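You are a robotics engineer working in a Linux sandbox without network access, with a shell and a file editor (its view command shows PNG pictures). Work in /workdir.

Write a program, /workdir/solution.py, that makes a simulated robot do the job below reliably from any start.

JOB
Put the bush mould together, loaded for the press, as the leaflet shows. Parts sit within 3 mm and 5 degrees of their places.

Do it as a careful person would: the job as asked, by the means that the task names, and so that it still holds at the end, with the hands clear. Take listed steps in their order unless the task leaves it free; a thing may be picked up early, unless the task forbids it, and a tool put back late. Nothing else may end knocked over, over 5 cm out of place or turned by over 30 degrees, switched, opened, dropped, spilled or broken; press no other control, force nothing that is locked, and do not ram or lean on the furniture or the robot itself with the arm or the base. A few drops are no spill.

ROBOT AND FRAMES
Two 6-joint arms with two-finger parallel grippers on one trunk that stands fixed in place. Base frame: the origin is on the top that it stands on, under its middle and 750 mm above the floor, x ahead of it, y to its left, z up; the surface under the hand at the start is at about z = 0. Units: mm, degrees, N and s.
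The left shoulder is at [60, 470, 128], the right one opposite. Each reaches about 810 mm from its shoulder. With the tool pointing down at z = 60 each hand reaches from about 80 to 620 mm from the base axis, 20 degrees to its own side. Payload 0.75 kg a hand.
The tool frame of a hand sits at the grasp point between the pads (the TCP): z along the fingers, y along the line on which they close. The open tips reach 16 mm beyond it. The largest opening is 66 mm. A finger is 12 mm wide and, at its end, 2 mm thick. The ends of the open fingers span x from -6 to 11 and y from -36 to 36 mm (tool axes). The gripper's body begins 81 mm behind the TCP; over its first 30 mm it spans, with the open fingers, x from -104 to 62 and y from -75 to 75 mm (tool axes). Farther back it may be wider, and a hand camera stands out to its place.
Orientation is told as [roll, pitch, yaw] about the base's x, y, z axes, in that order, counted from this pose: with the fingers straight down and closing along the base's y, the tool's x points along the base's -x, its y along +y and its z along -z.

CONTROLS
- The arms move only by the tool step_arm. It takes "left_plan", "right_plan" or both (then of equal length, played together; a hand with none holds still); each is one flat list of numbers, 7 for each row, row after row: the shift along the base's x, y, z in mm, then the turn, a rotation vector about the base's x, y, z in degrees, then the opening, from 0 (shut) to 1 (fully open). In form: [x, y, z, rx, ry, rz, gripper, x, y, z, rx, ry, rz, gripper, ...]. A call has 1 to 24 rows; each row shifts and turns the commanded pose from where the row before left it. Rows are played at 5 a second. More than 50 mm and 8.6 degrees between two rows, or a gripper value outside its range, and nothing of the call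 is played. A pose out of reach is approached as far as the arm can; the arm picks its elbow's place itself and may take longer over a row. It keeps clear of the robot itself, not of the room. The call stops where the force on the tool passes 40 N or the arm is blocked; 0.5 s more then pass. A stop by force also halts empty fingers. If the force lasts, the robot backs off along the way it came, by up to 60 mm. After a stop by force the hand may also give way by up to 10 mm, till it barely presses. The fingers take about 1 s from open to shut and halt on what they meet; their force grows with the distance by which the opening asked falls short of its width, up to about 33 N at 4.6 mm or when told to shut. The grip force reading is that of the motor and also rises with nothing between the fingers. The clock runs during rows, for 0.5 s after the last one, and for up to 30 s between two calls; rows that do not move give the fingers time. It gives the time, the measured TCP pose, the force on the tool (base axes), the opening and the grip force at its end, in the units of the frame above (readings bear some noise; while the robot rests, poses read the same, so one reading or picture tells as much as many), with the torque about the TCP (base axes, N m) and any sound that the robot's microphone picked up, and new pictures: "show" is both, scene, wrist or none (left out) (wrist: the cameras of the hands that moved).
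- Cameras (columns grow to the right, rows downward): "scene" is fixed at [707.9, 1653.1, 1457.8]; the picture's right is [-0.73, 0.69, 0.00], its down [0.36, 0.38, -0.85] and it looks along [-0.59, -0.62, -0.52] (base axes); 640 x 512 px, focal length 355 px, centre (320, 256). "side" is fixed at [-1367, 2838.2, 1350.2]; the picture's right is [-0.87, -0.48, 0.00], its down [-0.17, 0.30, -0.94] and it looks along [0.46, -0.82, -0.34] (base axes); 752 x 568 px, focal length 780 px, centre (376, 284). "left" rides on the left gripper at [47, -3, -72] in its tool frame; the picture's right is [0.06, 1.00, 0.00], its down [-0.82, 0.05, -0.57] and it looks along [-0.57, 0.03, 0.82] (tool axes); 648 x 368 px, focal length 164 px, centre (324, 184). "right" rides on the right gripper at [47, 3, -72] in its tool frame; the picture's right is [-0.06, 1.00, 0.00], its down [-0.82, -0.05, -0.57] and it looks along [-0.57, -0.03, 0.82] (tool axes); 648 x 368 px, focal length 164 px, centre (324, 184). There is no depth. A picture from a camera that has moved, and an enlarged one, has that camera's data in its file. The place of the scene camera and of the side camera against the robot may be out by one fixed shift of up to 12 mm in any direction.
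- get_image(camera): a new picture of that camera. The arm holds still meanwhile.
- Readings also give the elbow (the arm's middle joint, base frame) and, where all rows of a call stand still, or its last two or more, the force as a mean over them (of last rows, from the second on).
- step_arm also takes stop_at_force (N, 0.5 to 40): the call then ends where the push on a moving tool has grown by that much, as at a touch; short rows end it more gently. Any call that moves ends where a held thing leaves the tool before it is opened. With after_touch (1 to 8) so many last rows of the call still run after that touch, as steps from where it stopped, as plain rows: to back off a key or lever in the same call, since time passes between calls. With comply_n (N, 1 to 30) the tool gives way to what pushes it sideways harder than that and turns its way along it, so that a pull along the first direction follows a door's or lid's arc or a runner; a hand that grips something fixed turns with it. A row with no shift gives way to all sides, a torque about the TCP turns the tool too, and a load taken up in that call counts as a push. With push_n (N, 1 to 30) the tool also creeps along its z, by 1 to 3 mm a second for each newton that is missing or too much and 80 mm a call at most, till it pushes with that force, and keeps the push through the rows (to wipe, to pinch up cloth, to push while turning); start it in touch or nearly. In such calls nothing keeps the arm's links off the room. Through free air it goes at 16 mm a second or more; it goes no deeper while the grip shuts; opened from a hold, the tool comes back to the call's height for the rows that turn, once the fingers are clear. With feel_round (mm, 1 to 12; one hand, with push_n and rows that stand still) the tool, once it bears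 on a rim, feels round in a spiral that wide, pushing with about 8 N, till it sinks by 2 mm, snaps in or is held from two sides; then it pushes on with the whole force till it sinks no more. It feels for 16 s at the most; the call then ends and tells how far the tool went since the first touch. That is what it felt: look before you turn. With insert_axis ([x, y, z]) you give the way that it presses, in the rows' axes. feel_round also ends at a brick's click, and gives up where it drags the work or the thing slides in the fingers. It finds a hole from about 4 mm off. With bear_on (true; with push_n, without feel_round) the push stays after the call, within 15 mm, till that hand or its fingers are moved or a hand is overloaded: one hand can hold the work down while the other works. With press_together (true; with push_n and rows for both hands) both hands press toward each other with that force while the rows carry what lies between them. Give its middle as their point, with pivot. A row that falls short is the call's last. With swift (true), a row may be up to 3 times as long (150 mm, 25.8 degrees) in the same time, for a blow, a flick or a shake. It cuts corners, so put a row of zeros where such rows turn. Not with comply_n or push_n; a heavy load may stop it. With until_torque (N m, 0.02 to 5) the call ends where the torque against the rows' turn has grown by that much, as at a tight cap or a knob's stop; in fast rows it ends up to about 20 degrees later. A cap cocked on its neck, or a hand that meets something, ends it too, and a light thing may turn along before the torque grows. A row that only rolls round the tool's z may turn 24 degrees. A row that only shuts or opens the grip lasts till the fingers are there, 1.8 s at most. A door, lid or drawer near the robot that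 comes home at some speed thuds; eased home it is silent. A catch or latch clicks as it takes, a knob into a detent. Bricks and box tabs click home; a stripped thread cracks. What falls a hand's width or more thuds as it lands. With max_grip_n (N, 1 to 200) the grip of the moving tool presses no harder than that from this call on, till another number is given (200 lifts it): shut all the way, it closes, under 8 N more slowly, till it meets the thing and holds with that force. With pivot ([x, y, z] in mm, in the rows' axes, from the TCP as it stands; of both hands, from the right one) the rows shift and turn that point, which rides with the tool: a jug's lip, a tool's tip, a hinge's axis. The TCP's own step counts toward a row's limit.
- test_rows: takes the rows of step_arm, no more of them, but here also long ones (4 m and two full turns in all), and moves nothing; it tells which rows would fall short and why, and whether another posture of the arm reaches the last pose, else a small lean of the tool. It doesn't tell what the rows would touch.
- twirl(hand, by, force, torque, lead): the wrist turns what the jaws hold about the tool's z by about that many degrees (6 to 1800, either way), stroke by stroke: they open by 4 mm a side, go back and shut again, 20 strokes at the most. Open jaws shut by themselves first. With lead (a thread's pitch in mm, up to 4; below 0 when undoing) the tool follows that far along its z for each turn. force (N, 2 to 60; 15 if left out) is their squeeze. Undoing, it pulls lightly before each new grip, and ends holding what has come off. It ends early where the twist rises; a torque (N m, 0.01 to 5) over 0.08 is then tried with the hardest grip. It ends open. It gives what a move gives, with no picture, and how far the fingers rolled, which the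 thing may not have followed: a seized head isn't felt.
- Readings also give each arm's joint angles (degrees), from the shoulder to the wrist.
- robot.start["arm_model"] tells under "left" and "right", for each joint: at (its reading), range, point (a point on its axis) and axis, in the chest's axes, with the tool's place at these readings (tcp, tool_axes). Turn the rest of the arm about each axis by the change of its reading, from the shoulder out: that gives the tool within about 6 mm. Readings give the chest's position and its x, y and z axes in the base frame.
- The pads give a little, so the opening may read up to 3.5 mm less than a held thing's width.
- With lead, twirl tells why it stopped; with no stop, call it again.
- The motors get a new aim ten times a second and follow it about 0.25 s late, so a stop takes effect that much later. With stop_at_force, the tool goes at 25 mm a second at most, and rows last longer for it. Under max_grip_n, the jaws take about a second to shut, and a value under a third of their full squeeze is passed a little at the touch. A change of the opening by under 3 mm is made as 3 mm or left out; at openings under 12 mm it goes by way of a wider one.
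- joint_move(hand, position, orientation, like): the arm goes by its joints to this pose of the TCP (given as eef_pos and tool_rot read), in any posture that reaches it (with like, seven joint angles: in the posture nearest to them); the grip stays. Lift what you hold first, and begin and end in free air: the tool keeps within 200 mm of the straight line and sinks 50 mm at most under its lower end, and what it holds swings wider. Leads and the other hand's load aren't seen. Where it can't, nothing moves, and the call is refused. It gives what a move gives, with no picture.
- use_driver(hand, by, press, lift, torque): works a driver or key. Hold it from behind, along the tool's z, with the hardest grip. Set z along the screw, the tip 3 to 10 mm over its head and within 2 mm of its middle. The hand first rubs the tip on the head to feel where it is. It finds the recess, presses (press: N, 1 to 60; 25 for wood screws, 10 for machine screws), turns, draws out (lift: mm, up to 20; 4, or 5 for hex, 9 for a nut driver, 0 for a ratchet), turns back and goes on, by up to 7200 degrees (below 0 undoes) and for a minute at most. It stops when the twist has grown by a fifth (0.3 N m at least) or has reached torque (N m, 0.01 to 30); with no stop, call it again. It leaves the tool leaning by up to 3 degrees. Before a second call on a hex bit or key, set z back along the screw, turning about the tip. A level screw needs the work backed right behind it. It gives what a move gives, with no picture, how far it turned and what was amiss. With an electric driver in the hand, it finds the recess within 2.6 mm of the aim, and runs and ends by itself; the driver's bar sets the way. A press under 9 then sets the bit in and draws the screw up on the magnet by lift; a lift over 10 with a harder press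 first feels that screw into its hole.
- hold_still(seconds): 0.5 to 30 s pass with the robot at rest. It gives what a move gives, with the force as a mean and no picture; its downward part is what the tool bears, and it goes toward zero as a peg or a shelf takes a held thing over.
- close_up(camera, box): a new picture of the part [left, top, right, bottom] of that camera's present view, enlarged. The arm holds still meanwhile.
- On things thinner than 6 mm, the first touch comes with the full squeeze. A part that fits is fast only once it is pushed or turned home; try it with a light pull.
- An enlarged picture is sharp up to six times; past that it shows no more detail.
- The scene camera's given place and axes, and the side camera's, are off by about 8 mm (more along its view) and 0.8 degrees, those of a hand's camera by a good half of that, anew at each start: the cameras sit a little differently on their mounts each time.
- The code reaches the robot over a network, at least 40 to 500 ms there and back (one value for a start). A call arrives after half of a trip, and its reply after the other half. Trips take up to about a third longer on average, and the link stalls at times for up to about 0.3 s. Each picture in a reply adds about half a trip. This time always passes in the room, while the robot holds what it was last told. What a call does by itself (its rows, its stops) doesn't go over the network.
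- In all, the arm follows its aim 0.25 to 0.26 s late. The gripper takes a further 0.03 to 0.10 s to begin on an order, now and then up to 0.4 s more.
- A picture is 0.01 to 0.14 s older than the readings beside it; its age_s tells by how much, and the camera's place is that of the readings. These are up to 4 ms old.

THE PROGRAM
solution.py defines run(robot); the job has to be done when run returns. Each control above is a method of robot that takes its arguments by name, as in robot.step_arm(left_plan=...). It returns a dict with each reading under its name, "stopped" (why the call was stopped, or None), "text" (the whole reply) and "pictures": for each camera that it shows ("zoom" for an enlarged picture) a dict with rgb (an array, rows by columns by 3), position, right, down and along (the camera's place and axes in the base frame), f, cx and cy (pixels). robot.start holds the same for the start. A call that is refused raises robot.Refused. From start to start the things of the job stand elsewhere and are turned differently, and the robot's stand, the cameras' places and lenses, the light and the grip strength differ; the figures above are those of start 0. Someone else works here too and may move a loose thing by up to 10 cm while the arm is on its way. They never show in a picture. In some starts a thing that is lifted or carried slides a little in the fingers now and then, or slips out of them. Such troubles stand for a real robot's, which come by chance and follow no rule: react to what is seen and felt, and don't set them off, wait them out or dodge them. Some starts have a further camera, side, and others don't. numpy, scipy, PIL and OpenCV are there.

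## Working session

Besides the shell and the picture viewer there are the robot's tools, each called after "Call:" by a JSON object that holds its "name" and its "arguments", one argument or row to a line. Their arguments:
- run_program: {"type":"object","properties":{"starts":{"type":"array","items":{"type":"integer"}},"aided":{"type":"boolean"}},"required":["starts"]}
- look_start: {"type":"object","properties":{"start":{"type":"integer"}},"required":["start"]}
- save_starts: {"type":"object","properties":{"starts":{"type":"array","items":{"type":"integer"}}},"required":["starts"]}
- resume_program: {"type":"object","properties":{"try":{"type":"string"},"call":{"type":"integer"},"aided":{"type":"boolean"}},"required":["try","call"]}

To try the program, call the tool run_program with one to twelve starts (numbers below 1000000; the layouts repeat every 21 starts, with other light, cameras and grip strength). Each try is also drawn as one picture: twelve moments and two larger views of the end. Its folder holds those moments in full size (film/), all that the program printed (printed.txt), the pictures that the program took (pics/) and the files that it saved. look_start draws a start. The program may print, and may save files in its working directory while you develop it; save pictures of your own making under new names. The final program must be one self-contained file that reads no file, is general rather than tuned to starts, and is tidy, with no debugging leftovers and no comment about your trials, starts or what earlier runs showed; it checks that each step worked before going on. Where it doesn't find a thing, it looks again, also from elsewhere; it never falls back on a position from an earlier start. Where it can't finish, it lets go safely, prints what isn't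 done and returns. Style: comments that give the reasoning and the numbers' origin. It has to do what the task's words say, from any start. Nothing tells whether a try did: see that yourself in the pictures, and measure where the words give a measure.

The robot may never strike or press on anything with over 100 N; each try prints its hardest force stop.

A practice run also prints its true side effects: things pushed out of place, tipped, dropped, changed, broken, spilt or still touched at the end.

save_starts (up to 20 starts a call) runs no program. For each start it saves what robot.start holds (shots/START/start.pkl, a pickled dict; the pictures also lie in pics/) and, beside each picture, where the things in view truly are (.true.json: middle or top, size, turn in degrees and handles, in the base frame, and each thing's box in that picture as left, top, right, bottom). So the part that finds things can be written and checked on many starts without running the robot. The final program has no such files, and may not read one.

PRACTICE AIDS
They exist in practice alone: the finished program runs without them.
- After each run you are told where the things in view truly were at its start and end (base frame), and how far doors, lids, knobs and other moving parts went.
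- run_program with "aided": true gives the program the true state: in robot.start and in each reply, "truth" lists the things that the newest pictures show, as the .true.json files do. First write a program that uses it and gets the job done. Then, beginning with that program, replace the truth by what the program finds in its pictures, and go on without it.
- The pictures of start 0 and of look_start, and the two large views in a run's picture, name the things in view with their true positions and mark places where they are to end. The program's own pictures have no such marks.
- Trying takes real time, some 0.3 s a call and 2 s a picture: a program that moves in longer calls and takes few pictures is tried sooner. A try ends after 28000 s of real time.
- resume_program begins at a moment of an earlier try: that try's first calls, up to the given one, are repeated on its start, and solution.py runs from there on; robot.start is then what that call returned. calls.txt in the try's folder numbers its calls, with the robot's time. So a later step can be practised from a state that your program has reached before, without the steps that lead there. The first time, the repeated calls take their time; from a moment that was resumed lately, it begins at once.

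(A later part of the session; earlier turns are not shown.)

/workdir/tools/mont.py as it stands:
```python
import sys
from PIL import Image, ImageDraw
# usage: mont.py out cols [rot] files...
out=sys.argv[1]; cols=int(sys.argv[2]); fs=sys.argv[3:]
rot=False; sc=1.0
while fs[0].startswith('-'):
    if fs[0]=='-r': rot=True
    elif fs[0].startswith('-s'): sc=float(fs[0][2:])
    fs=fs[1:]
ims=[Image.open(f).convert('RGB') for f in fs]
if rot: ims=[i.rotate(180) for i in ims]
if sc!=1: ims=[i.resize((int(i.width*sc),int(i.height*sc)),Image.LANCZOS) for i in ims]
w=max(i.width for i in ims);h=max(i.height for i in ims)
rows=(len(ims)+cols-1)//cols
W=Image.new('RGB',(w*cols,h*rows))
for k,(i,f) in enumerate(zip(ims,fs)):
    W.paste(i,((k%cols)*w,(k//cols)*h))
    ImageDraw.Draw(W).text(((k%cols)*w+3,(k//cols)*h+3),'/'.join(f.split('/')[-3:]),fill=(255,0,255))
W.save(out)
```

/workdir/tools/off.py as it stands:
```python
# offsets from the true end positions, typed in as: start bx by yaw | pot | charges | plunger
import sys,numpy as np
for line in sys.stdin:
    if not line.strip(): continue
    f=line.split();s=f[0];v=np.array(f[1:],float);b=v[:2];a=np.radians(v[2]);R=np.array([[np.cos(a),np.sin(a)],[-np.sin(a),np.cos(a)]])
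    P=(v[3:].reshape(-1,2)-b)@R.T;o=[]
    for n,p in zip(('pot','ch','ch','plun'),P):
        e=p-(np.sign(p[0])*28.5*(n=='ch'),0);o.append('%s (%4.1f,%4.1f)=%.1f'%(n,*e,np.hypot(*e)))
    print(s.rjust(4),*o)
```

Call:
{"name": "run_program", "arguments": {
  "starts": [400,401,402,403,404,405,406,407,408,409,410,411]
}}

```text
start 400: the program ran to its end; ended at 985 s after 510 calls; force stops 0; side effects: none; picture: runs/060_start400/film.png
truly, at the start (base frame, mm): mould base middle [290.0, -30.0, 12.0], turned -90.0 degrees; guide pin middle [415.0, 74.0, 50.0], turned -90.0 degrees; guide pin middle [415.0, -134.0, 50.0], turned -90.0 degrees; core pin middle [149.0, 221.0, 20.0], turned 40.0 degrees; inner tube middle [392.0, 156.0, 12.0], turned -160.0 degrees; outer shell middle [333.0, 135.0, 12.0], turned 89.0 degrees; core pin middle [259.0, 166.0, 20.0], turned 63.0 degrees; inner tube middle [209.0, 244.0, 12.0], turned 16.0 degrees; outer shell middle [375.0, 248.0, 12.0], turned 104.0 degrees; core pin middle [363.0, -17.0, 20.0], turned -93.0 degrees; inner tube middle [157.0, 131.0, 12.0], turned -51.0 degrees; outer shell middle [440.0, 340.0, 12.0], turned -17.0 degrees; cavity plate middle [90.0, -205.0, 12.0], turned 119.0 degrees; pot plate middle [341.0, -302.0, 10.0], turned -99.0 degrees; rubber charge middle [126.0, 22.0, 6.0], turned 176.0 degrees; rubber charge middle [459.0, 226.0, 6.0], turned -43.0 degrees
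truly, at the end (base frame, mm): mould base middle [290.0, -30.0, 12.0], turned -90.0 degrees; guide pin middle [289.0, 55.0, 51.0], turned -97.0 degrees; guide pin middle [290.0, -117.0, 51.0], turned -82.0 degrees; core pin middle [290.0, -30.0, 27.0], turned 54.0 degrees; inner tube middle [290.0, -30.0, 36.0], turned 172.0 degrees; outer shell middle [290.0, 16.0, 36.0], turned 72.0 degrees; core pin middle [290.0, 17.0, 27.0], turned 33.0 degrees; inner tube middle [290.0, 17.0, 36.0], turned -18.0 degrees; outer shell middle [290.0, -31.0, 36.0], turned 66.0 degrees; core pin middle [290.0, -77.0, 27.0], turned 118.0 degrees; inner tube middle [290.0, -77.0, 36.0], turned -66.0 degrees; cavity plate middle [290.0, -31.0, 36.0], turned 90.0 degrees; pot plate middle [289.0, -32.0, 58.0], turned -90.0 degrees; rubber charge middle [289.0, -60.0, 58.0], turned -90.0 degrees; rubber charge middle [289.0, -3.0, 58.0], turned -90.0 degrees; plunger plate middle [289.0, -32.0, 75.0], turned -90.0 degrees
The mould is together and loaded.

start 401: the program ran to its end; ended at 1213 s after 578 calls; force stops 0; side effects: none; picture: runs/060_start401/film.png
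truly, at the start (base frame, mm): mould base middle [297.0, -41.0, 12.0], turned -95.0 degrees; guide pin middle [440.0, 102.0, 50.0], turned -91.0 degrees; guide pin middle [436.0, -106.0, 50.0], turned -91.0 degrees; core pin middle [243.0, 169.0, 20.0], turned 121.0 degrees; inner tube middle [165.0, 200.0, 12.0], turned 11.0 degrees; outer shell middle [150.0, -29.0, 12.0], turned 110.0 degrees; core pin middle [218.0, -17.0, 20.0], turned 61.0 degrees; inner tube middle [172.0, 315.0, 12.0], turned 89.0 degrees; outer shell middle [59.0, 184.0, 12.0], turned -143.0 degrees; core pin middle [424.0, -160.0, 20.0], turned 92.0 degrees; inner tube middle [207.0, 81.0, 12.0], turned 15.0 degrees; outer shell middle [439.0, 193.0, 12.0], turned 89.0 degrees; cavity plate middle [171.0, -194.0, 12.0], turned -79.0 degrees; pot plate middle [327.0, -310.0, 10.0], turned -113.0 degrees; rubber charge middle [506.0, 193.0, 6.0], turned -140.0 degrees; rubber charge middle [303.0, 176.0, 6.0], turned -97.0 degrees
truly, at the end (base frame, mm): mould base middle [297.0, -41.0, 12.0], turned -95.0 degrees; guide pin middle [304.0, 44.0, 51.0], turned -117.0 degrees; guide pin middle [290.0, -127.0, 51.0], turned -82.0 degrees; core pin middle [301.0, 6.0, 27.0], turned 91.0 degrees; inner tube middle [297.0, -41.0, 36.0], turned 11.0 degrees; outer shell middle [293.0, -88.0, 36.0], turned 125.0 degrees; core pin middle [293.0, -87.0, 27.0], turned 75.0 degrees; inner tube middle [301.0, 6.0, 36.0], turned 55.0 degrees; outer shell middle [301.0, 6.0, 36.0], turned -140.0 degrees; inner tube middle [294.0, -87.0, 36.0], turned -153.0 degrees; outer shell middle [297.0, -41.0, 36.0], turned 168.0 degrees; cavity plate middle [297.0, -41.0, 36.0], turned -95.0 degrees; pot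 plate middle [297.0, -41.0, 58.0], turned -95.0 degrees; rubber charge middle [300.0, -13.0, 58.0], turned 85.0 degrees; rubber charge middle [295.0, -68.0, 58.0], turned -95.0 degrees; plunger plate middle [297.0, -42.0, 75.0], turned 85.0 degrees
Trying again: neither arm can bring the rubber charge to its place.
The mould is together and loaded.

start 402: the program ran to its end; ended at 1002 s after 578 calls; force stops 0; side effects: none; picture: runs/060_start402/film.png
truly, at the start (base frame, mm): mould base middle [307.0, -39.0, 12.0], turned -80.0 degrees; guide pin middle [415.0, 74.0, 50.0], turned -90.0 degrees; guide pin middle [415.0, -134.0, 50.0], turned -90.0 degrees; core pin middle [278.0, 242.0, 20.0], turned -14.0 degrees; inner tube middle [395.0, 128.0, 12.0], turned 54.0 degrees; outer shell middle [324.0, 161.0, 12.0], turned 5.0 degrees; core pin middle [280.0, 150.0, 20.0], turned -66.0 degrees; inner tube middle [389.0, 200.0, 12.0], turned 102.0 degrees; outer shell middle [141.0, 4.0, 12.0], turned -147.0 degrees; core pin middle [80.0, -8.0, 20.0], turned -7.0 degrees; inner tube middle [470.0, 18.0, 12.0], turned 174.0 degrees; outer shell middle [193.0, 147.0, 12.0], turned 12.0 degrees; cavity plate middle [130.0, -224.0, 12.0], turned -175.0 degrees; pot plate middle [338.0, -404.0, 10.0], turned 88.0 degrees; rubber charge middle [347.0, 287.0, 6.0], turned 108.0 degrees; rubber charge middle [185.0, 77.0, 6.0], turned 50.0 degrees
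truly, at the end (base frame, mm): mould base middle [307.0, -39.0, 12.0], turned -80.0 degrees; guide pin middle [292.0, 45.0, 51.0], turned -103.0 degrees; guide pin middle [323.0, -124.0, 51.0], turned -90.0 degrees; core pin middle [307.0, -39.0, 27.0], turned -34.0 degrees; inner tube middle [315.0, -85.0, 36.0], turned 52.0 degrees; outer shell middle [308.0, -39.0, 36.0], turned 111.0 degrees; core pin middle [315.0, -86.0, 27.0], turned -117.0 degrees; outer shell middle [316.0, -85.0, 36.0], turned -126.0 degrees; inner tube middle [298.0, 7.0, 36.0], turned 93.0 degrees; outer shell middle [299.0, 6.0, 36.0], turned -5.0 degrees; cavity plate middle [308.0, -39.0, 36.0], turned -80.0 degrees; pot plate middle [308.0, -39.0, 58.0], turned 101.0 degrees; rubber charge middle [301.0, -11.0, 58.0], turned 100.0 degrees; rubber charge middle [313.0, -67.0, 58.0], turned 101.0 degrees; plunger plate middle [308.0, -39.0, 75.0], turned 101.0 degrees; set button middle [235.0, 357.0, 6.0], turned -40.0 degrees
Trying again: the pot plate isn't where it was.
The mould is together and loaded.

start 403: the program ran to its end; ended at 973 s after 508 calls; force stops 0; side effects: none; picture: runs/060_start403/film.png
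truly, at the start (base frame, mm): mould base middle [242.0, 5.0, 12.0], turned -84.0 degrees; guide pin middle [406.0, 111.0, 50.0], turned -92.0 degrees; guide pin middle [397.0, -97.0, 50.0], turned -92.0 degrees; core pin middle [237.0, 155.0, 20.0], turned -12.0 degrees; inner tube middle [162.0, 257.0, 12.0], turned -78.0 degrees; outer shell middle [11.0, 126.0, 12.0], turned -148.0 degrees; core pin middle [311.0, 209.0, 20.0], turned 98.0 degrees; inner tube middle [81.0, 18.0, 12.0], turned -87.0 degrees; outer shell middle [346.0, 357.0, 12.0], turned 122.0 degrees; core pin middle [154.0, -14.0, 20.0], turned 13.0 degrees; inner tube middle [265.0, 228.0, 12.0], turned -139.0 degrees; outer shell middle [374.0, 188.0, 12.0], turned 175.0 degrees; cavity plate middle [74.0, -236.0, 12.0], turned -44.0 degrees; pot plate middle [253.0, -283.0, 10.0], turned -90.0 degrees; rubber charge middle [101.0, 145.0, 6.0], turned -116.0 degrees; rubber charge middle [461.0, 262.0, 6.0], turned 96.0 degrees
truly, at the end (base frame, mm): mould base middle [242.0, 5.0, 12.0], turned -84.0 degrees; guide pin middle [233.0, 90.0, 51.0], turned -108.0 degrees; guide pin middle [251.0, -81.0, 51.0], turned -79.0 degrees; core pin middle [237.0, 52.0, 27.0], turned -32.0 degrees; inner tube middle [247.0, -41.0, 36.0], turned -101.0 degrees; outer shell middle [237.0, 51.0, 36.0], turned -171.0 degrees; core pin middle [247.0, -41.0, 27.0], turned 60.0 degrees; inner tube middle [237.0, 52.0, 36.0], turned -140.0 degrees; outer shell middle [247.0, -41.0, 36.0], turned 51.0 degrees; core pin middle [242.0, 5.0, 27.0], turned 5.0 degrees; inner tube middle [242.0, 5.0, 36.0], turned -164.0 degrees; outer shell middle [242.0, 6.0, 36.0], turned 137.0 degrees; cavity plate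 middle [242.0, 5.0, 36.0], turned -84.0 degrees; pot plate middle [242.0, 5.0, 58.0], turned -84.0 degrees; rubber charge middle [245.0, -23.0, 58.0], turned -84.0 degrees; rubber charge middle [240.0, 34.0, 58.0], turned -83.0 degrees
The mould is together and loaded.

start 404: the program ran to its end; ended at 1030 s after 574 calls; force stops 0; side effects: none; picture: runs/060_start404/film.png
truly, at the start (base frame, mm): mould base middle [253.0, 15.0, 12.0], turned -80.0 degrees; guide pin middle [401.0, 129.0, 50.0], turned -98.0 degrees; guide pin middle [374.0, -78.0, 50.0], turned -98.0 degrees; core pin middle [138.0, 38.0, 20.0], turned -85.0 degrees; inner tube middle [247.0, 179.0, 12.0], turned -112.0 degrees; outer shell middle [92.0, 253.0, 12.0], turned -21.0 degrees; core pin middle [316.0, 209.0, 20.0], turned 167.0 degrees; inner tube middle [294.0, 354.0, 12.0], turned 122.0 degrees; outer shell middle [402.0, 247.0, 12.0], turned -98.0 degrees; core pin middle [513.0, -276.0, 20.0], turned -139.0 degrees; inner tube middle [272.0, 223.0, 12.0], turned -98.0 degrees; outer shell middle [259.0, 285.0, 12.0], turned 79.0 degrees; cavity plate middle [98.0, -190.0, 12.0], turned -107.0 degrees; pot plate middle [239.0, -270.0, 10.0], turned -70.0 degrees; rubber charge middle [37.0, 320.0, 6.0], turned 173.0 degrees; rubber charge middle [90.0, 163.0, 6.0], turned 103.0 degrees
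truly, at the end (base frame, mm): mould base middle [253.0, 15.0, 12.0], turned -80.0 degrees; guide pin middle [239.0, 100.0, 51.0], turned -119.0 degrees; guide pin middle [267.0, -70.0, 51.0], turned -76.0 degrees; inner tube middle [245.0, 62.0, 36.0], turned -130.0 degrees; outer shell middle [261.0, -31.0, 36.0], turned -23.0 degrees; core pin middle [261.0, -31.0, 27.0], turned 115.0 degrees; inner tube middle [253.0, 15.0, 36.0], turned 58.0 degrees; outer shell middle [246.0, 61.0, 36.0], turned -137.0 degrees; inner tube middle [261.0, -31.0, 36.0], turned -135.0 degrees; outer shell middle [253.0, 15.0, 36.0], turned 60.0 degrees; cavity plate middle [253.0, 15.0, 36.0], turned -80.0 degrees; pot plate middle [253.0, 15.0, 58.0], turned -80.0 degrees; rubber charge middle [249.0, 44.0, 58.0], turned 100.0 degrees; rubber charge middle [258.0, -13.0, 58.0], turned 100.0 degrees; plunger plate middle [253.0, 14.0, 75.0], turned -80.0 degrees; set button middle [251.0, 407.0, 6.0], turned -80.0 degrees
Trying again: the inner tube isn't where it was.
The mould is together and loaded.

start 405: the program ran to its end; ended at 1199 s after 598 calls; force stops 0; side effects: none; picture: runs/060_start405/film.png
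truly, at the start (base frame, mm): mould base middle [301.0, -14.0, 12.0], turned -95.0 degrees; guide pin middle [441.0, 96.0, 50.0], turned -84.0 degrees; guide pin middle [461.0, -111.0, 50.0], turned -84.0 degrees; core pin middle [337.0, -165.0, 20.0], turned 148.0 degrees; inner tube middle [169.0, -20.0, 12.0], turned -11.0 degrees; outer shell middle [569.0, 230.0, 12.0], turned 18.0 degrees; core pin middle [224.0, 179.0, 20.0], turned 43.0 degrees; inner tube middle [349.0, 215.0, 12.0], turned 17.0 degrees; outer shell middle [425.0, 199.0, 12.0], turned 121.0 degrees; core pin middle [167.0, -60.0, 20.0], turned 121.0 degrees; inner tube middle [351.0, 287.0, 12.0], turned 37.0 degrees; outer shell middle [86.0, 148.0, 12.0], turned 71.0 degrees; cavity plate middle [172.0, -240.0, 12.0], turned 149.0 degrees; pot plate middle [331.0, -304.0, 10.0], turned -94.0 degrees; rubber charge middle [109.0, 30.0, 6.0], turned 118.0 degrees; rubber charge middle [294.0, 180.0, 6.0], turned -103.0 degrees
truly, at the end (base frame, mm): mould base middle [301.0, -14.0, 12.0], turned -95.0 degrees; guide pin middle [308.0, 71.0, 51.0], turned -104.0 degrees; guide pin middle [294.0, -100.0, 51.0], turned -65.0 degrees; core pin middle [305.0, 33.0, 27.0], turned -174.0 degrees; inner tube middle [297.0, -60.0, 36.0], turned -1.0 degrees; outer shell middle [304.0, 33.0, 36.0], turned -49.0 degrees; core pin middle [297.0, -61.0, 27.0], turned -7.0 degrees; inner tube middle [305.0, 33.0, 36.0], turned -48.0 degrees; outer shell middle [301.0, -14.0, 36.0], turned 101.0 degrees; core pin middle [301.0, -14.0, 27.0], turned 101.0 degrees; inner tube middle [301.0, -14.0, 36.0], turned -8.0 degrees; outer shell middle [297.0, -61.0, 36.0], turned 69.0 degrees; cavity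 plate middle [301.0, -14.0, 36.0], turned -95.0 degrees; pot plate middle [301.0, -15.0, 58.0], turned -95.0 degrees; rubber charge middle [303.0, 14.0, 58.0], turned 86.0 degrees; rubber charge middle [298.0, -44.0, 58.0], turned -95.0 degrees
Trying again: the inner tube isn't where it was.
Trying again: the right arm was stopped: stopped in row 9 (right hand): the held thing left the tool; the commanded pose is now the measured one.
Trying again: the fingers stand 0.0 mm apart, so they don't hold the cavity plate.
The mould is together and loaded.

start 406: the program ran to its end; ended at 1206 s after 539 calls; force stops 0; side effects: none; picture: runs/060_start406/film.png
truly, at the start (base frame, mm): mould base middle [300.0, 21.0, 12.0], turned -92.0 degrees; guide pin middle [401.0, 90.0, 50.0], turned -86.0 degrees; guide pin middle [415.0, -118.0, 50.0], turned -86.0 degrees; core pin middle [470.0, -78.0, 20.0], turned 100.0 degrees; inner tube middle [336.0, 172.0, 12.0], turned 128.0 degrees; outer shell middle [154.0, -38.0, 12.0], turned -180.0 degrees; core pin middle [581.0, -304.0, 20.0], turned 165.0 degrees; inner tube middle [426.0, 140.0, 12.0], turned 152.0 degrees; outer shell middle [193.0, 55.0, 12.0], turned -102.0 degrees; core pin middle [247.0, -125.0, 20.0], turned 105.0 degrees; inner tube middle [189.0, 144.0, 12.0], turned 111.0 degrees; outer shell middle [303.0, 244.0, 12.0], turned 76.0 degrees; cavity plate middle [65.0, -144.0, 12.0], turned -20.0 degrees; pot plate middle [310.0, -289.0, 10.0], turned -82.0 degrees; rubber charge middle [192.0, 217.0, 6.0], turned -174.0 degrees; rubber charge middle [419.0, 310.0, 6.0], turned -150.0 degrees
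truly, at the end (base frame, mm): mould base middle [300.0, 21.0, 12.0], turned -92.0 degrees; guide pin middle [303.0, 107.0, 51.0], turned -84.0 degrees; guide pin middle [296.0, -65.0, 51.0], turned -71.0 degrees; core pin middle [298.0, -26.0, 27.0], turned -36.0 degrees; inner tube middle [300.0, 21.0, 36.0], turned 156.0 degrees; outer shell middle [298.0, -26.0, 36.0], turned -176.0 degrees; inner tube middle [302.0, 68.0, 36.0], turned 150.0 degrees; outer shell middle [300.0, 21.0, 36.0], turned -89.0 degrees; core pin middle [300.0, 21.0, 27.0], turned 121.0 degrees; inner tube middle [298.0, -26.0, 36.0], turned 90.0 degrees; outer shell middle [302.0, 68.0, 36.0], turned 19.0 degrees; cavity plate middle [300.0, 20.0, 36.0], turned -92.0 degrees; pot plate middle [300.0, 20.0, 58.0], turned -92.0 degrees; rubber charge middle [301.0, 50.0, 58.0], turned 87.0 degrees; rubber charge middle [298.0, -7.0, 58.0], turned 88.0 degrees; plunger plate middle [300.0, 21.0, 75.0], turned -92.0 degrees
The mould is together and loaded.

start 407: the program ran to its end; ended at 1068 s after 554 calls; force stops 0; side effects: none; picture: runs/060_start407/film.png
truly, at the start (base frame, mm): mould base middle [297.0, -31.0, 12.0], turned -90.0 degrees; guide pin middle [451.0, 74.0, 50.0], turned -96.0 degrees; guide pin middle [429.0, -133.0, 50.0], turned -96.0 degrees; core pin middle [377.0, -129.0, 20.0], turned 142.0 degrees; inner tube middle [221.0, 106.0, 12.0], turned -82.0 degrees; outer shell middle [444.0, 147.0, 12.0], turned -70.0 degrees; core pin middle [192.0, -21.0, 20.0], turned -118.0 degrees; inner tube middle [105.0, 168.0, 12.0], turned 46.0 degrees; outer shell middle [372.0, 177.0, 12.0], turned 4.0 degrees; core pin middle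 [112.0, -41.0, 20.0], turned 146.0 degrees; inner tube middle [191.0, 286.0, 12.0], turned -14.0 degrees; outer shell middle [125.0, 340.0, 12.0], turned -68.0 degrees; cavity plate middle [119.0, -243.0, 12.0], turned -11.0 degrees; pot plate middle [294.0, -304.0, 10.0], turned -91.0 degrees; rubber charge middle [542.0, 269.0, 6.0], turned 98.0 degrees; rubber charge middle [146.0, 37.0, 6.0], turned -64.0 degrees
truly, at the end (base frame, mm): mould base middle [297.0, -31.0, 12.0], turned -90.0 degrees; guide pin middle [297.0, 55.0, 51.0], turned -101.0 degrees; guide pin middle [297.0, -117.0, 51.0], turned -78.0 degrees; core pin middle [297.0, -31.0, 27.0], turned 159.0 degrees; inner tube middle [297.0, -30.0, 36.0], turned -79.0 degrees; outer shell middle [297.0, -77.0, 36.0], turned -118.0 degrees; core pin middle [297.0, -77.0, 27.0], turned -101.0 degrees; inner tube middle [297.0, 16.0, 36.0], turned 36.0 degrees; outer shell middle [297.0, -30.0, 36.0], turned -15.0 degrees; core pin middle [297.0, 16.0, 27.0], turned 131.0 degrees; inner tube middle [297.0, -77.0, 36.0], turned -59.0 degrees; outer shell middle [297.0, 17.0, 36.0], turned 95.0 degrees; cavity plate middle [297.0, -30.0, 36.0], turned 90.0 degrees; pot plate middle [297.0, -31.0, 58.0], turned -90.0 degrees; rubber charge middle [296.0, -2.0, 58.0], turned 90.0 degrees; rubber charge middle [297.0, -60.0, 58.0], turned -89.0 degrees
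Trying again: the inner tube isn't where it was.
The mould is together and loaded.

start 408: the program ran to its end; ended at 1008 s after 554 calls; force stops 0; side effects: none; picture: runs/060_start408/film.png
truly, at the start (base frame, mm): mould base middle [230.0, -73.0, 12.0], turned -82.0 degrees; guide pin middle [348.0, 32.0, 50.0], turned -87.0 degrees; guide pin middle [360.0, -176.0, 50.0], turned -87.0 degrees; core pin middle [315.0, 244.0, 20.0], turned 143.0 degrees; inner tube middle [413.0, -79.0, 12.0], turned -169.0 degrees; outer shell middle [135.0, 40.0, 12.0], turned 82.0 degrees; core pin middle [222.0, -264.0, 20.0], turned 49.0 degrees; inner tube middle [159.0, 214.0, 12.0], turned -102.0 degrees; outer shell middle [409.0, 263.0, 12.0], turned 7.0 degrees; core pin middle [208.0, -217.0, 20.0], turned 130.0 degrees; inner tube middle [86.0, -6.0, 12.0], turned -37.0 degrees; outer shell middle [216.0, 185.0, 12.0], turned -112.0 degrees; cavity plate middle [69.0, -206.0, 12.0], turned -76.0 degrees; pot plate middle [287.0, -335.0, 10.0], turned -90.0 degrees; rubber charge middle [346.0, 113.0, 6.0], turned -36.0 degrees; rubber charge middle [400.0, 192.0, 6.0], turned -70.0 degrees
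truly, at the end (base frame, mm): mould base middle [230.0, -73.0, 12.0], turned -82.0 degrees; guide pin middle [218.0, 12.0, 51.0], turned -97.0 degrees; guide pin middle [241.0, -159.0, 51.0], turned -73.0 degrees; core pin middle [236.0, -120.0, 27.0], turned 77.0 degrees; inner tube middle [236.0, -120.0, 36.0], turned 140.0 degrees; outer shell middle [236.0, -119.0, 36.0], turned 53.0 degrees; core pin middle [230.0, -73.0, 27.0], turned 74.0 degrees; inner tube middle [230.0, -73.0, 36.0], turned -97.0 degrees; outer shell middle [230.0, -72.0, 36.0], turned -29.0 degrees; core pin middle [224.0, -27.0, 27.0], turned 153.0 degrees; inner tube middle [224.0, -27.0, 36.0], turned -88.0 degrees; outer shell middle [224.0, -26.0, 36.0], turned -126.0 degrees; cavity plate middle [230.0, -73.0, 36.0], turned -82.0 degrees; pot plate middle [229.0, -74.0, 58.0], turned -82.0 degrees; rubber charge middle [233.0, -102.0, 58.0], turned -82.0 degrees; rubber charge middle [226.0, -44.0, 58.0], turned -82.0 degrees
Trying again: the inner tube isn't where it was.
The mould is together and loaded.

start 409: the program ran to its end; ended at 1072 s after 537 calls; force stops 0; side effects: none; picture: runs/060_start409/film.png
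truly, at the start (base frame, mm): mould base middle [253.0, 23.0, 12.0], turned -102.0 degrees; guide pin middle [412.0, 86.0, 50.0], turned -92.0 degrees; guide pin middle [406.0, -121.0, 50.0], turned -92.0 degrees; core pin middle [463.0, 272.0, 20.0], turned -66.0 degrees; inner tube middle [380.0, 196.0, 12.0], turned -156.0 degrees; outer shell middle [94.0, 101.0, 12.0], turned -31.0 degrees; core pin middle [397.0, -179.0, 20.0], turned -55.0 degrees; inner tube middle [303.0, 399.0, 12.0], turned -144.0 degrees; outer shell middle [120.0, 31.0, 12.0], turned 11.0 degrees; core pin middle [62.0, -37.0, 20.0], turned -179.0 degrees; inner tube middle [207.0, 345.0, 12.0], turned 160.0 degrees; outer shell middle [307.0, 219.0, 12.0], turned 22.0 degrees; cavity plate middle [199.0, -228.0, 12.0], turned -99.0 degrees; pot plate middle [39.0, -187.0, 10.0], turned 115.0 degrees; rubber charge middle [60.0, 186.0, 6.0], turned 157.0 degrees; rubber charge middle [228.0, 195.0, 6.0], turned -70.0 degrees
truly, at the end (base frame, mm): mould base middle [253.0, 23.0, 12.0], turned -102.0 degrees; guide pin middle [270.0, 106.0, 51.0], turned -91.0 degrees; guide pin middle [235.0, -62.0, 51.0], turned -74.0 degrees; core pin middle [253.0, 23.0, 27.0], turned -46.0 degrees; inner tube middle [262.0, 69.0, 36.0], turned 153.0 degrees; outer shell middle [263.0, 69.0, 36.0], turned -48.0 degrees; inner tube middle [253.0, 23.0, 36.0], turned 157.0 degrees; outer shell middle [243.0, -24.0, 36.0], turned -6.0 degrees; inner tube middle [244.0, -24.0, 36.0], turned 102.0 degrees; outer shell middle [253.0, 22.0, 36.0], turned 1.0 degrees; cavity plate middle [253.0, 22.0, 36.0], turned -102.0 degrees; pot plate middle [253.0, 22.0, 58.0], turned 78.0 degrees; rubber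 charge middle [247.0, -5.0, 58.0], turned 78.0 degrees; rubber charge middle [259.0, 51.0, 58.0], turned -102.0 degrees; plunger plate middle [252.0, 21.0, 75.0], turned 78.0 degrees; set button middle [251.0, 407.0, 6.0], turned -80.0 degrees
The mould is together and loaded.

start 410: the program ran to its end; ended at 890 s after 518 calls; force stops 0; side effects: none; picture: runs/060_start410/film.png
truly, at the start (base frame, mm): mould base middle [230.0, 26.0, 12.0], turned -97.0 degrees; guide pin middle [379.0, 126.0, 50.0], turned -86.0 degrees; guide pin middle [395.0, -82.0, 50.0], turned -86.0 degrees; core pin middle [155.0, 216.0, 20.0], turned 63.0 degrees; inner tube middle [143.0, 113.0, 12.0], turned -164.0 degrees; outer shell middle [273.0, 317.0, 12.0], turned 161.0 degrees; core pin middle [311.0, 13.0, 20.0], turned 118.0 degrees; inner tube middle [207.0, 182.0, 12.0], turned 165.0 degrees; outer shell middle [422.0, 383.0, 12.0], turned 50.0 degrees; core pin middle [541.0, -277.0, 20.0], turned 75.0 degrees; inner tube middle [401.0, 228.0, 12.0], turned 86.0 degrees; outer shell middle [323.0, 218.0, 12.0], turned 54.0 degrees; cavity plate middle [172.0, -283.0, 12.0], turned 162.0 degrees; pot plate middle [119.0, -48.0, 10.0], turned -90.0 degrees; rubber charge middle [28.0, 139.0, 6.0], turned 118.0 degrees; rubber charge middle [3.0, 218.0, 6.0], turned -112.0 degrees
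truly, at the end (base frame, mm): mould base middle [230.0, 26.0, 12.0], turned -97.0 degrees; guide pin middle [239.0, 112.0, 51.0], turned -111.0 degrees; guide pin middle [220.0, -59.0, 51.0], turned -71.0 degrees; core pin middle [225.0, -21.0, 27.0], turned 26.0 degrees; inner tube middle [235.0, 73.0, 36.0], turned -170.0 degrees; outer shell middle [235.0, 73.0, 36.0], turned 93.0 degrees; core pin middle [230.0, 26.0, 27.0], turned 109.0 degrees; inner tube middle [225.0, -21.0, 36.0], turned 128.0 degrees; outer shell middle [229.0, 27.0, 36.0], turned -3.0 degrees; inner tube middle [230.0, 26.0, 36.0], turned 49.0 degrees; outer shell middle [224.0, -20.0, 36.0], turned 2.0 degrees; cavity plate middle [229.0, 26.0, 36.0], turned -97.0 degrees; pot plate middle [229.0, 27.0, 58.0], turned -96.0 degrees; rubber charge middle [232.0, 55.0, 58.0], turned 83.0 degrees; rubber charge middle [227.0, -1.0, 58.0], turned -96.0 degrees; plunger plate middle [229.0, 26.0, 75.0], turned -96.0 degrees
The mould is together and loaded.

start 411: the program ran to its end; ended at 937 s after 551 calls; force stops 0; side effects: none; picture: runs/060_start411/film.png
truly, at the start (base frame, mm): mould base middle [290.0, 20.0, 12.0], turned -90.0 degrees; guide pin middle [449.0, 129.0, 50.0], turned -91.0 degrees; guide pin middle [444.0, -79.0, 50.0], turned -91.0 degrees; core pin middle [504.0, -219.0, 20.0], turned 152.0 degrees; inner tube middle [148.0, 129.0, 12.0], turned 174.0 degrees; outer shell middle [169.0, 24.0, 12.0], turned 49.0 degrees; core pin middle [50.0, 182.0, 20.0], turned 77.0 degrees; inner tube middle [379.0, 30.0, 12.0], turned 86.0 degrees; outer shell middle [350.0, 194.0, 12.0], turned -15.0 degrees; core pin middle [68.0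, -158.0, 20.0], turned -89.0 degrees; inner tube middle [208.0, 223.0, 12.0], turned -130.0 degrees; outer shell middle [247.0, 330.0, 12.0], turned 73.0 degrees; cavity plate middle [236.0, -230.0, 12.0], turned 93.0 degrees; pot plate middle [325.0, -263.0, 10.0], turned -84.0 degrees; rubber charge middle [360.0, 276.0, 6.0], turned 172.0 degrees; rubber charge middle [511.0, 328.0, 6.0], turned 150.0 degrees
truly, at the end (base frame, mm): mould base middle [290.0, 20.0, 12.0], turned -90.0 degrees; guide pin middle [290.0, -67.0, 51.0], turned -120.0 degrees; guide pin middle [290.0, 105.0, 51.0], turned -72.0 degrees; inner tube middle [290.0, 20.0, 36.0], turned -168.0 degrees; outer shell middle [289.0, -27.0, 36.0], turned 63.0 degrees; inner tube middle [290.0, 67.0, 36.0], turned -125.0 degrees; outer shell middle [290.0, 20.0, 36.0], turned -31.0 degrees; inner tube middle [290.0, -27.0, 36.0], turned -160.0 degrees; outer shell middle [290.0, 67.0, 36.0], turned 21.0 degrees; cavity plate middle [290.0, 20.0, 36.0], turned -90.0 degrees; pot plate middle [290.0, 19.0, 58.0], turned -90.0 degrees; rubber charge middle [291.0, -9.0, 58.0], turned 90.0 degrees; rubber charge middle [290.0, 48.0, 58.0], turned 90.0 degrees; plunger plate middle [289.0, 18.0, 75.0], turned -90.0 degrees; set button middle [235.0, 407.0, 6.0], turned -40.0 degrees; set button middle [301.0, 407.0, 6.0], turned -80.0 degrees
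The plunger plate came to rest 19 mm above its place; aiming again.
The mould is together and loaded.
```

```bash
cd /workdir; python3 tools/off.py <<'E'
400 290 -30 -90 289 -32 289 -60 289 -3 289 -32
401 297 -41 -95 297 -41 300 -13 295 -68 297 -42
402 307 -39 -80 308 -39 301 -11 313 -67 308 -39
403 242 5 -84 242 5 245 -23 240 34
404 253 15 -80 253 15 249 44 258 -13 253 14
405 301 -14 -95 301 -15 303 14 298 -44
406 300 21 -92 300 20 301 50 298 -7 300 21
407 297 -31 -90 297 -31 296 -2 297 -60
408 230 -73 -82 229 -74 233 -102 226 -44
409 253 23 -102 253 22 247 -5 259 51 252 21
410 230 26 -97 229 27 232 55 227 -1 229 26
411 290 20 -90 290 19 291 -9 290 48 289 18
E
files=""; for s in 400 401 402 403 404 405 406 407 408 409 410 411; do files="$files runs/060_start$s/pics/$(ls runs/060_start$s/pics | grep png | tail -1)"; done; python3 tools/mont.py /tmp/v.png 3 -s0.75 $files
```

```text
 400 pot ( 2.0,-1.0)=2.2 ch ( 1.5,-1.0)=1.8 ch ( 1.5,-1.0)=1.8 plun ( 2.0,-1.0)=2.2
 401 pot ( 0.0, 0.0)=0.0 ch ( 0.3, 0.5)=0.6 ch (-1.4, 0.4)=1.5 plun ( 1.0, 0.1)=1.0
 402 pot ( 0.2, 1.0)=1.0 ch (-0.1,-1.0)=1.1 ch ( 0.1, 1.0)=1.1 plun ( 0.2, 1.0)=1.0
 403 pot ( 0.0, 0.0)=0.0 ch (-0.3, 0.1)=0.3 ch (-0.6, 1.0)=1.2
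 404 pot ( 0.0, 0.0)=0.0 ch (-0.8, 1.1)=1.3 ch (-0.1, 0.1)=0.1 plun ( 1.0,-0.2)=1.0
 405 pot ( 1.0, 0.1)=1.0 ch ( 0.4,-0.4)=0.6 ch ( 1.6,-0.4)=1.7
 406 pot ( 1.0, 0.0)=1.0 ch (-0.5,-0.0)=0.5 ch (-0.4,-1.0)=1.1 plun ( 0.0, 0.0)=0.0
 407 pot ( 0.0, 0.0)=0.0 ch (-0.5,-1.0)=1.1 ch ( 0.5,-0.0)=0.5
 408 pot ( 0.9,-1.1)=1.4 ch ( 0.6,-1.1)=1.2 ch (-0.8, 0.1)=0.8
 409 pot ( 1.0, 0.2)=1.0 ch ( 0.1,-0.0)=0.1 ch (-0.1, 0.0)=0.1 plun ( 2.2,-0.6)=2.2
 410 pot (-0.9,-1.1)=1.4 ch (-0.5,-1.5)=1.6 ch (-1.3, 0.3)=1.4 plun ( 0.1,-1.0)=1.0
 411 pot ( 1.0,-0.0)=1.0 ch ( 0.5, 1.0)=1.1 ch ( 0.5, 0.0)=0.5 plun ( 2.0,-1.0)=2.2
```

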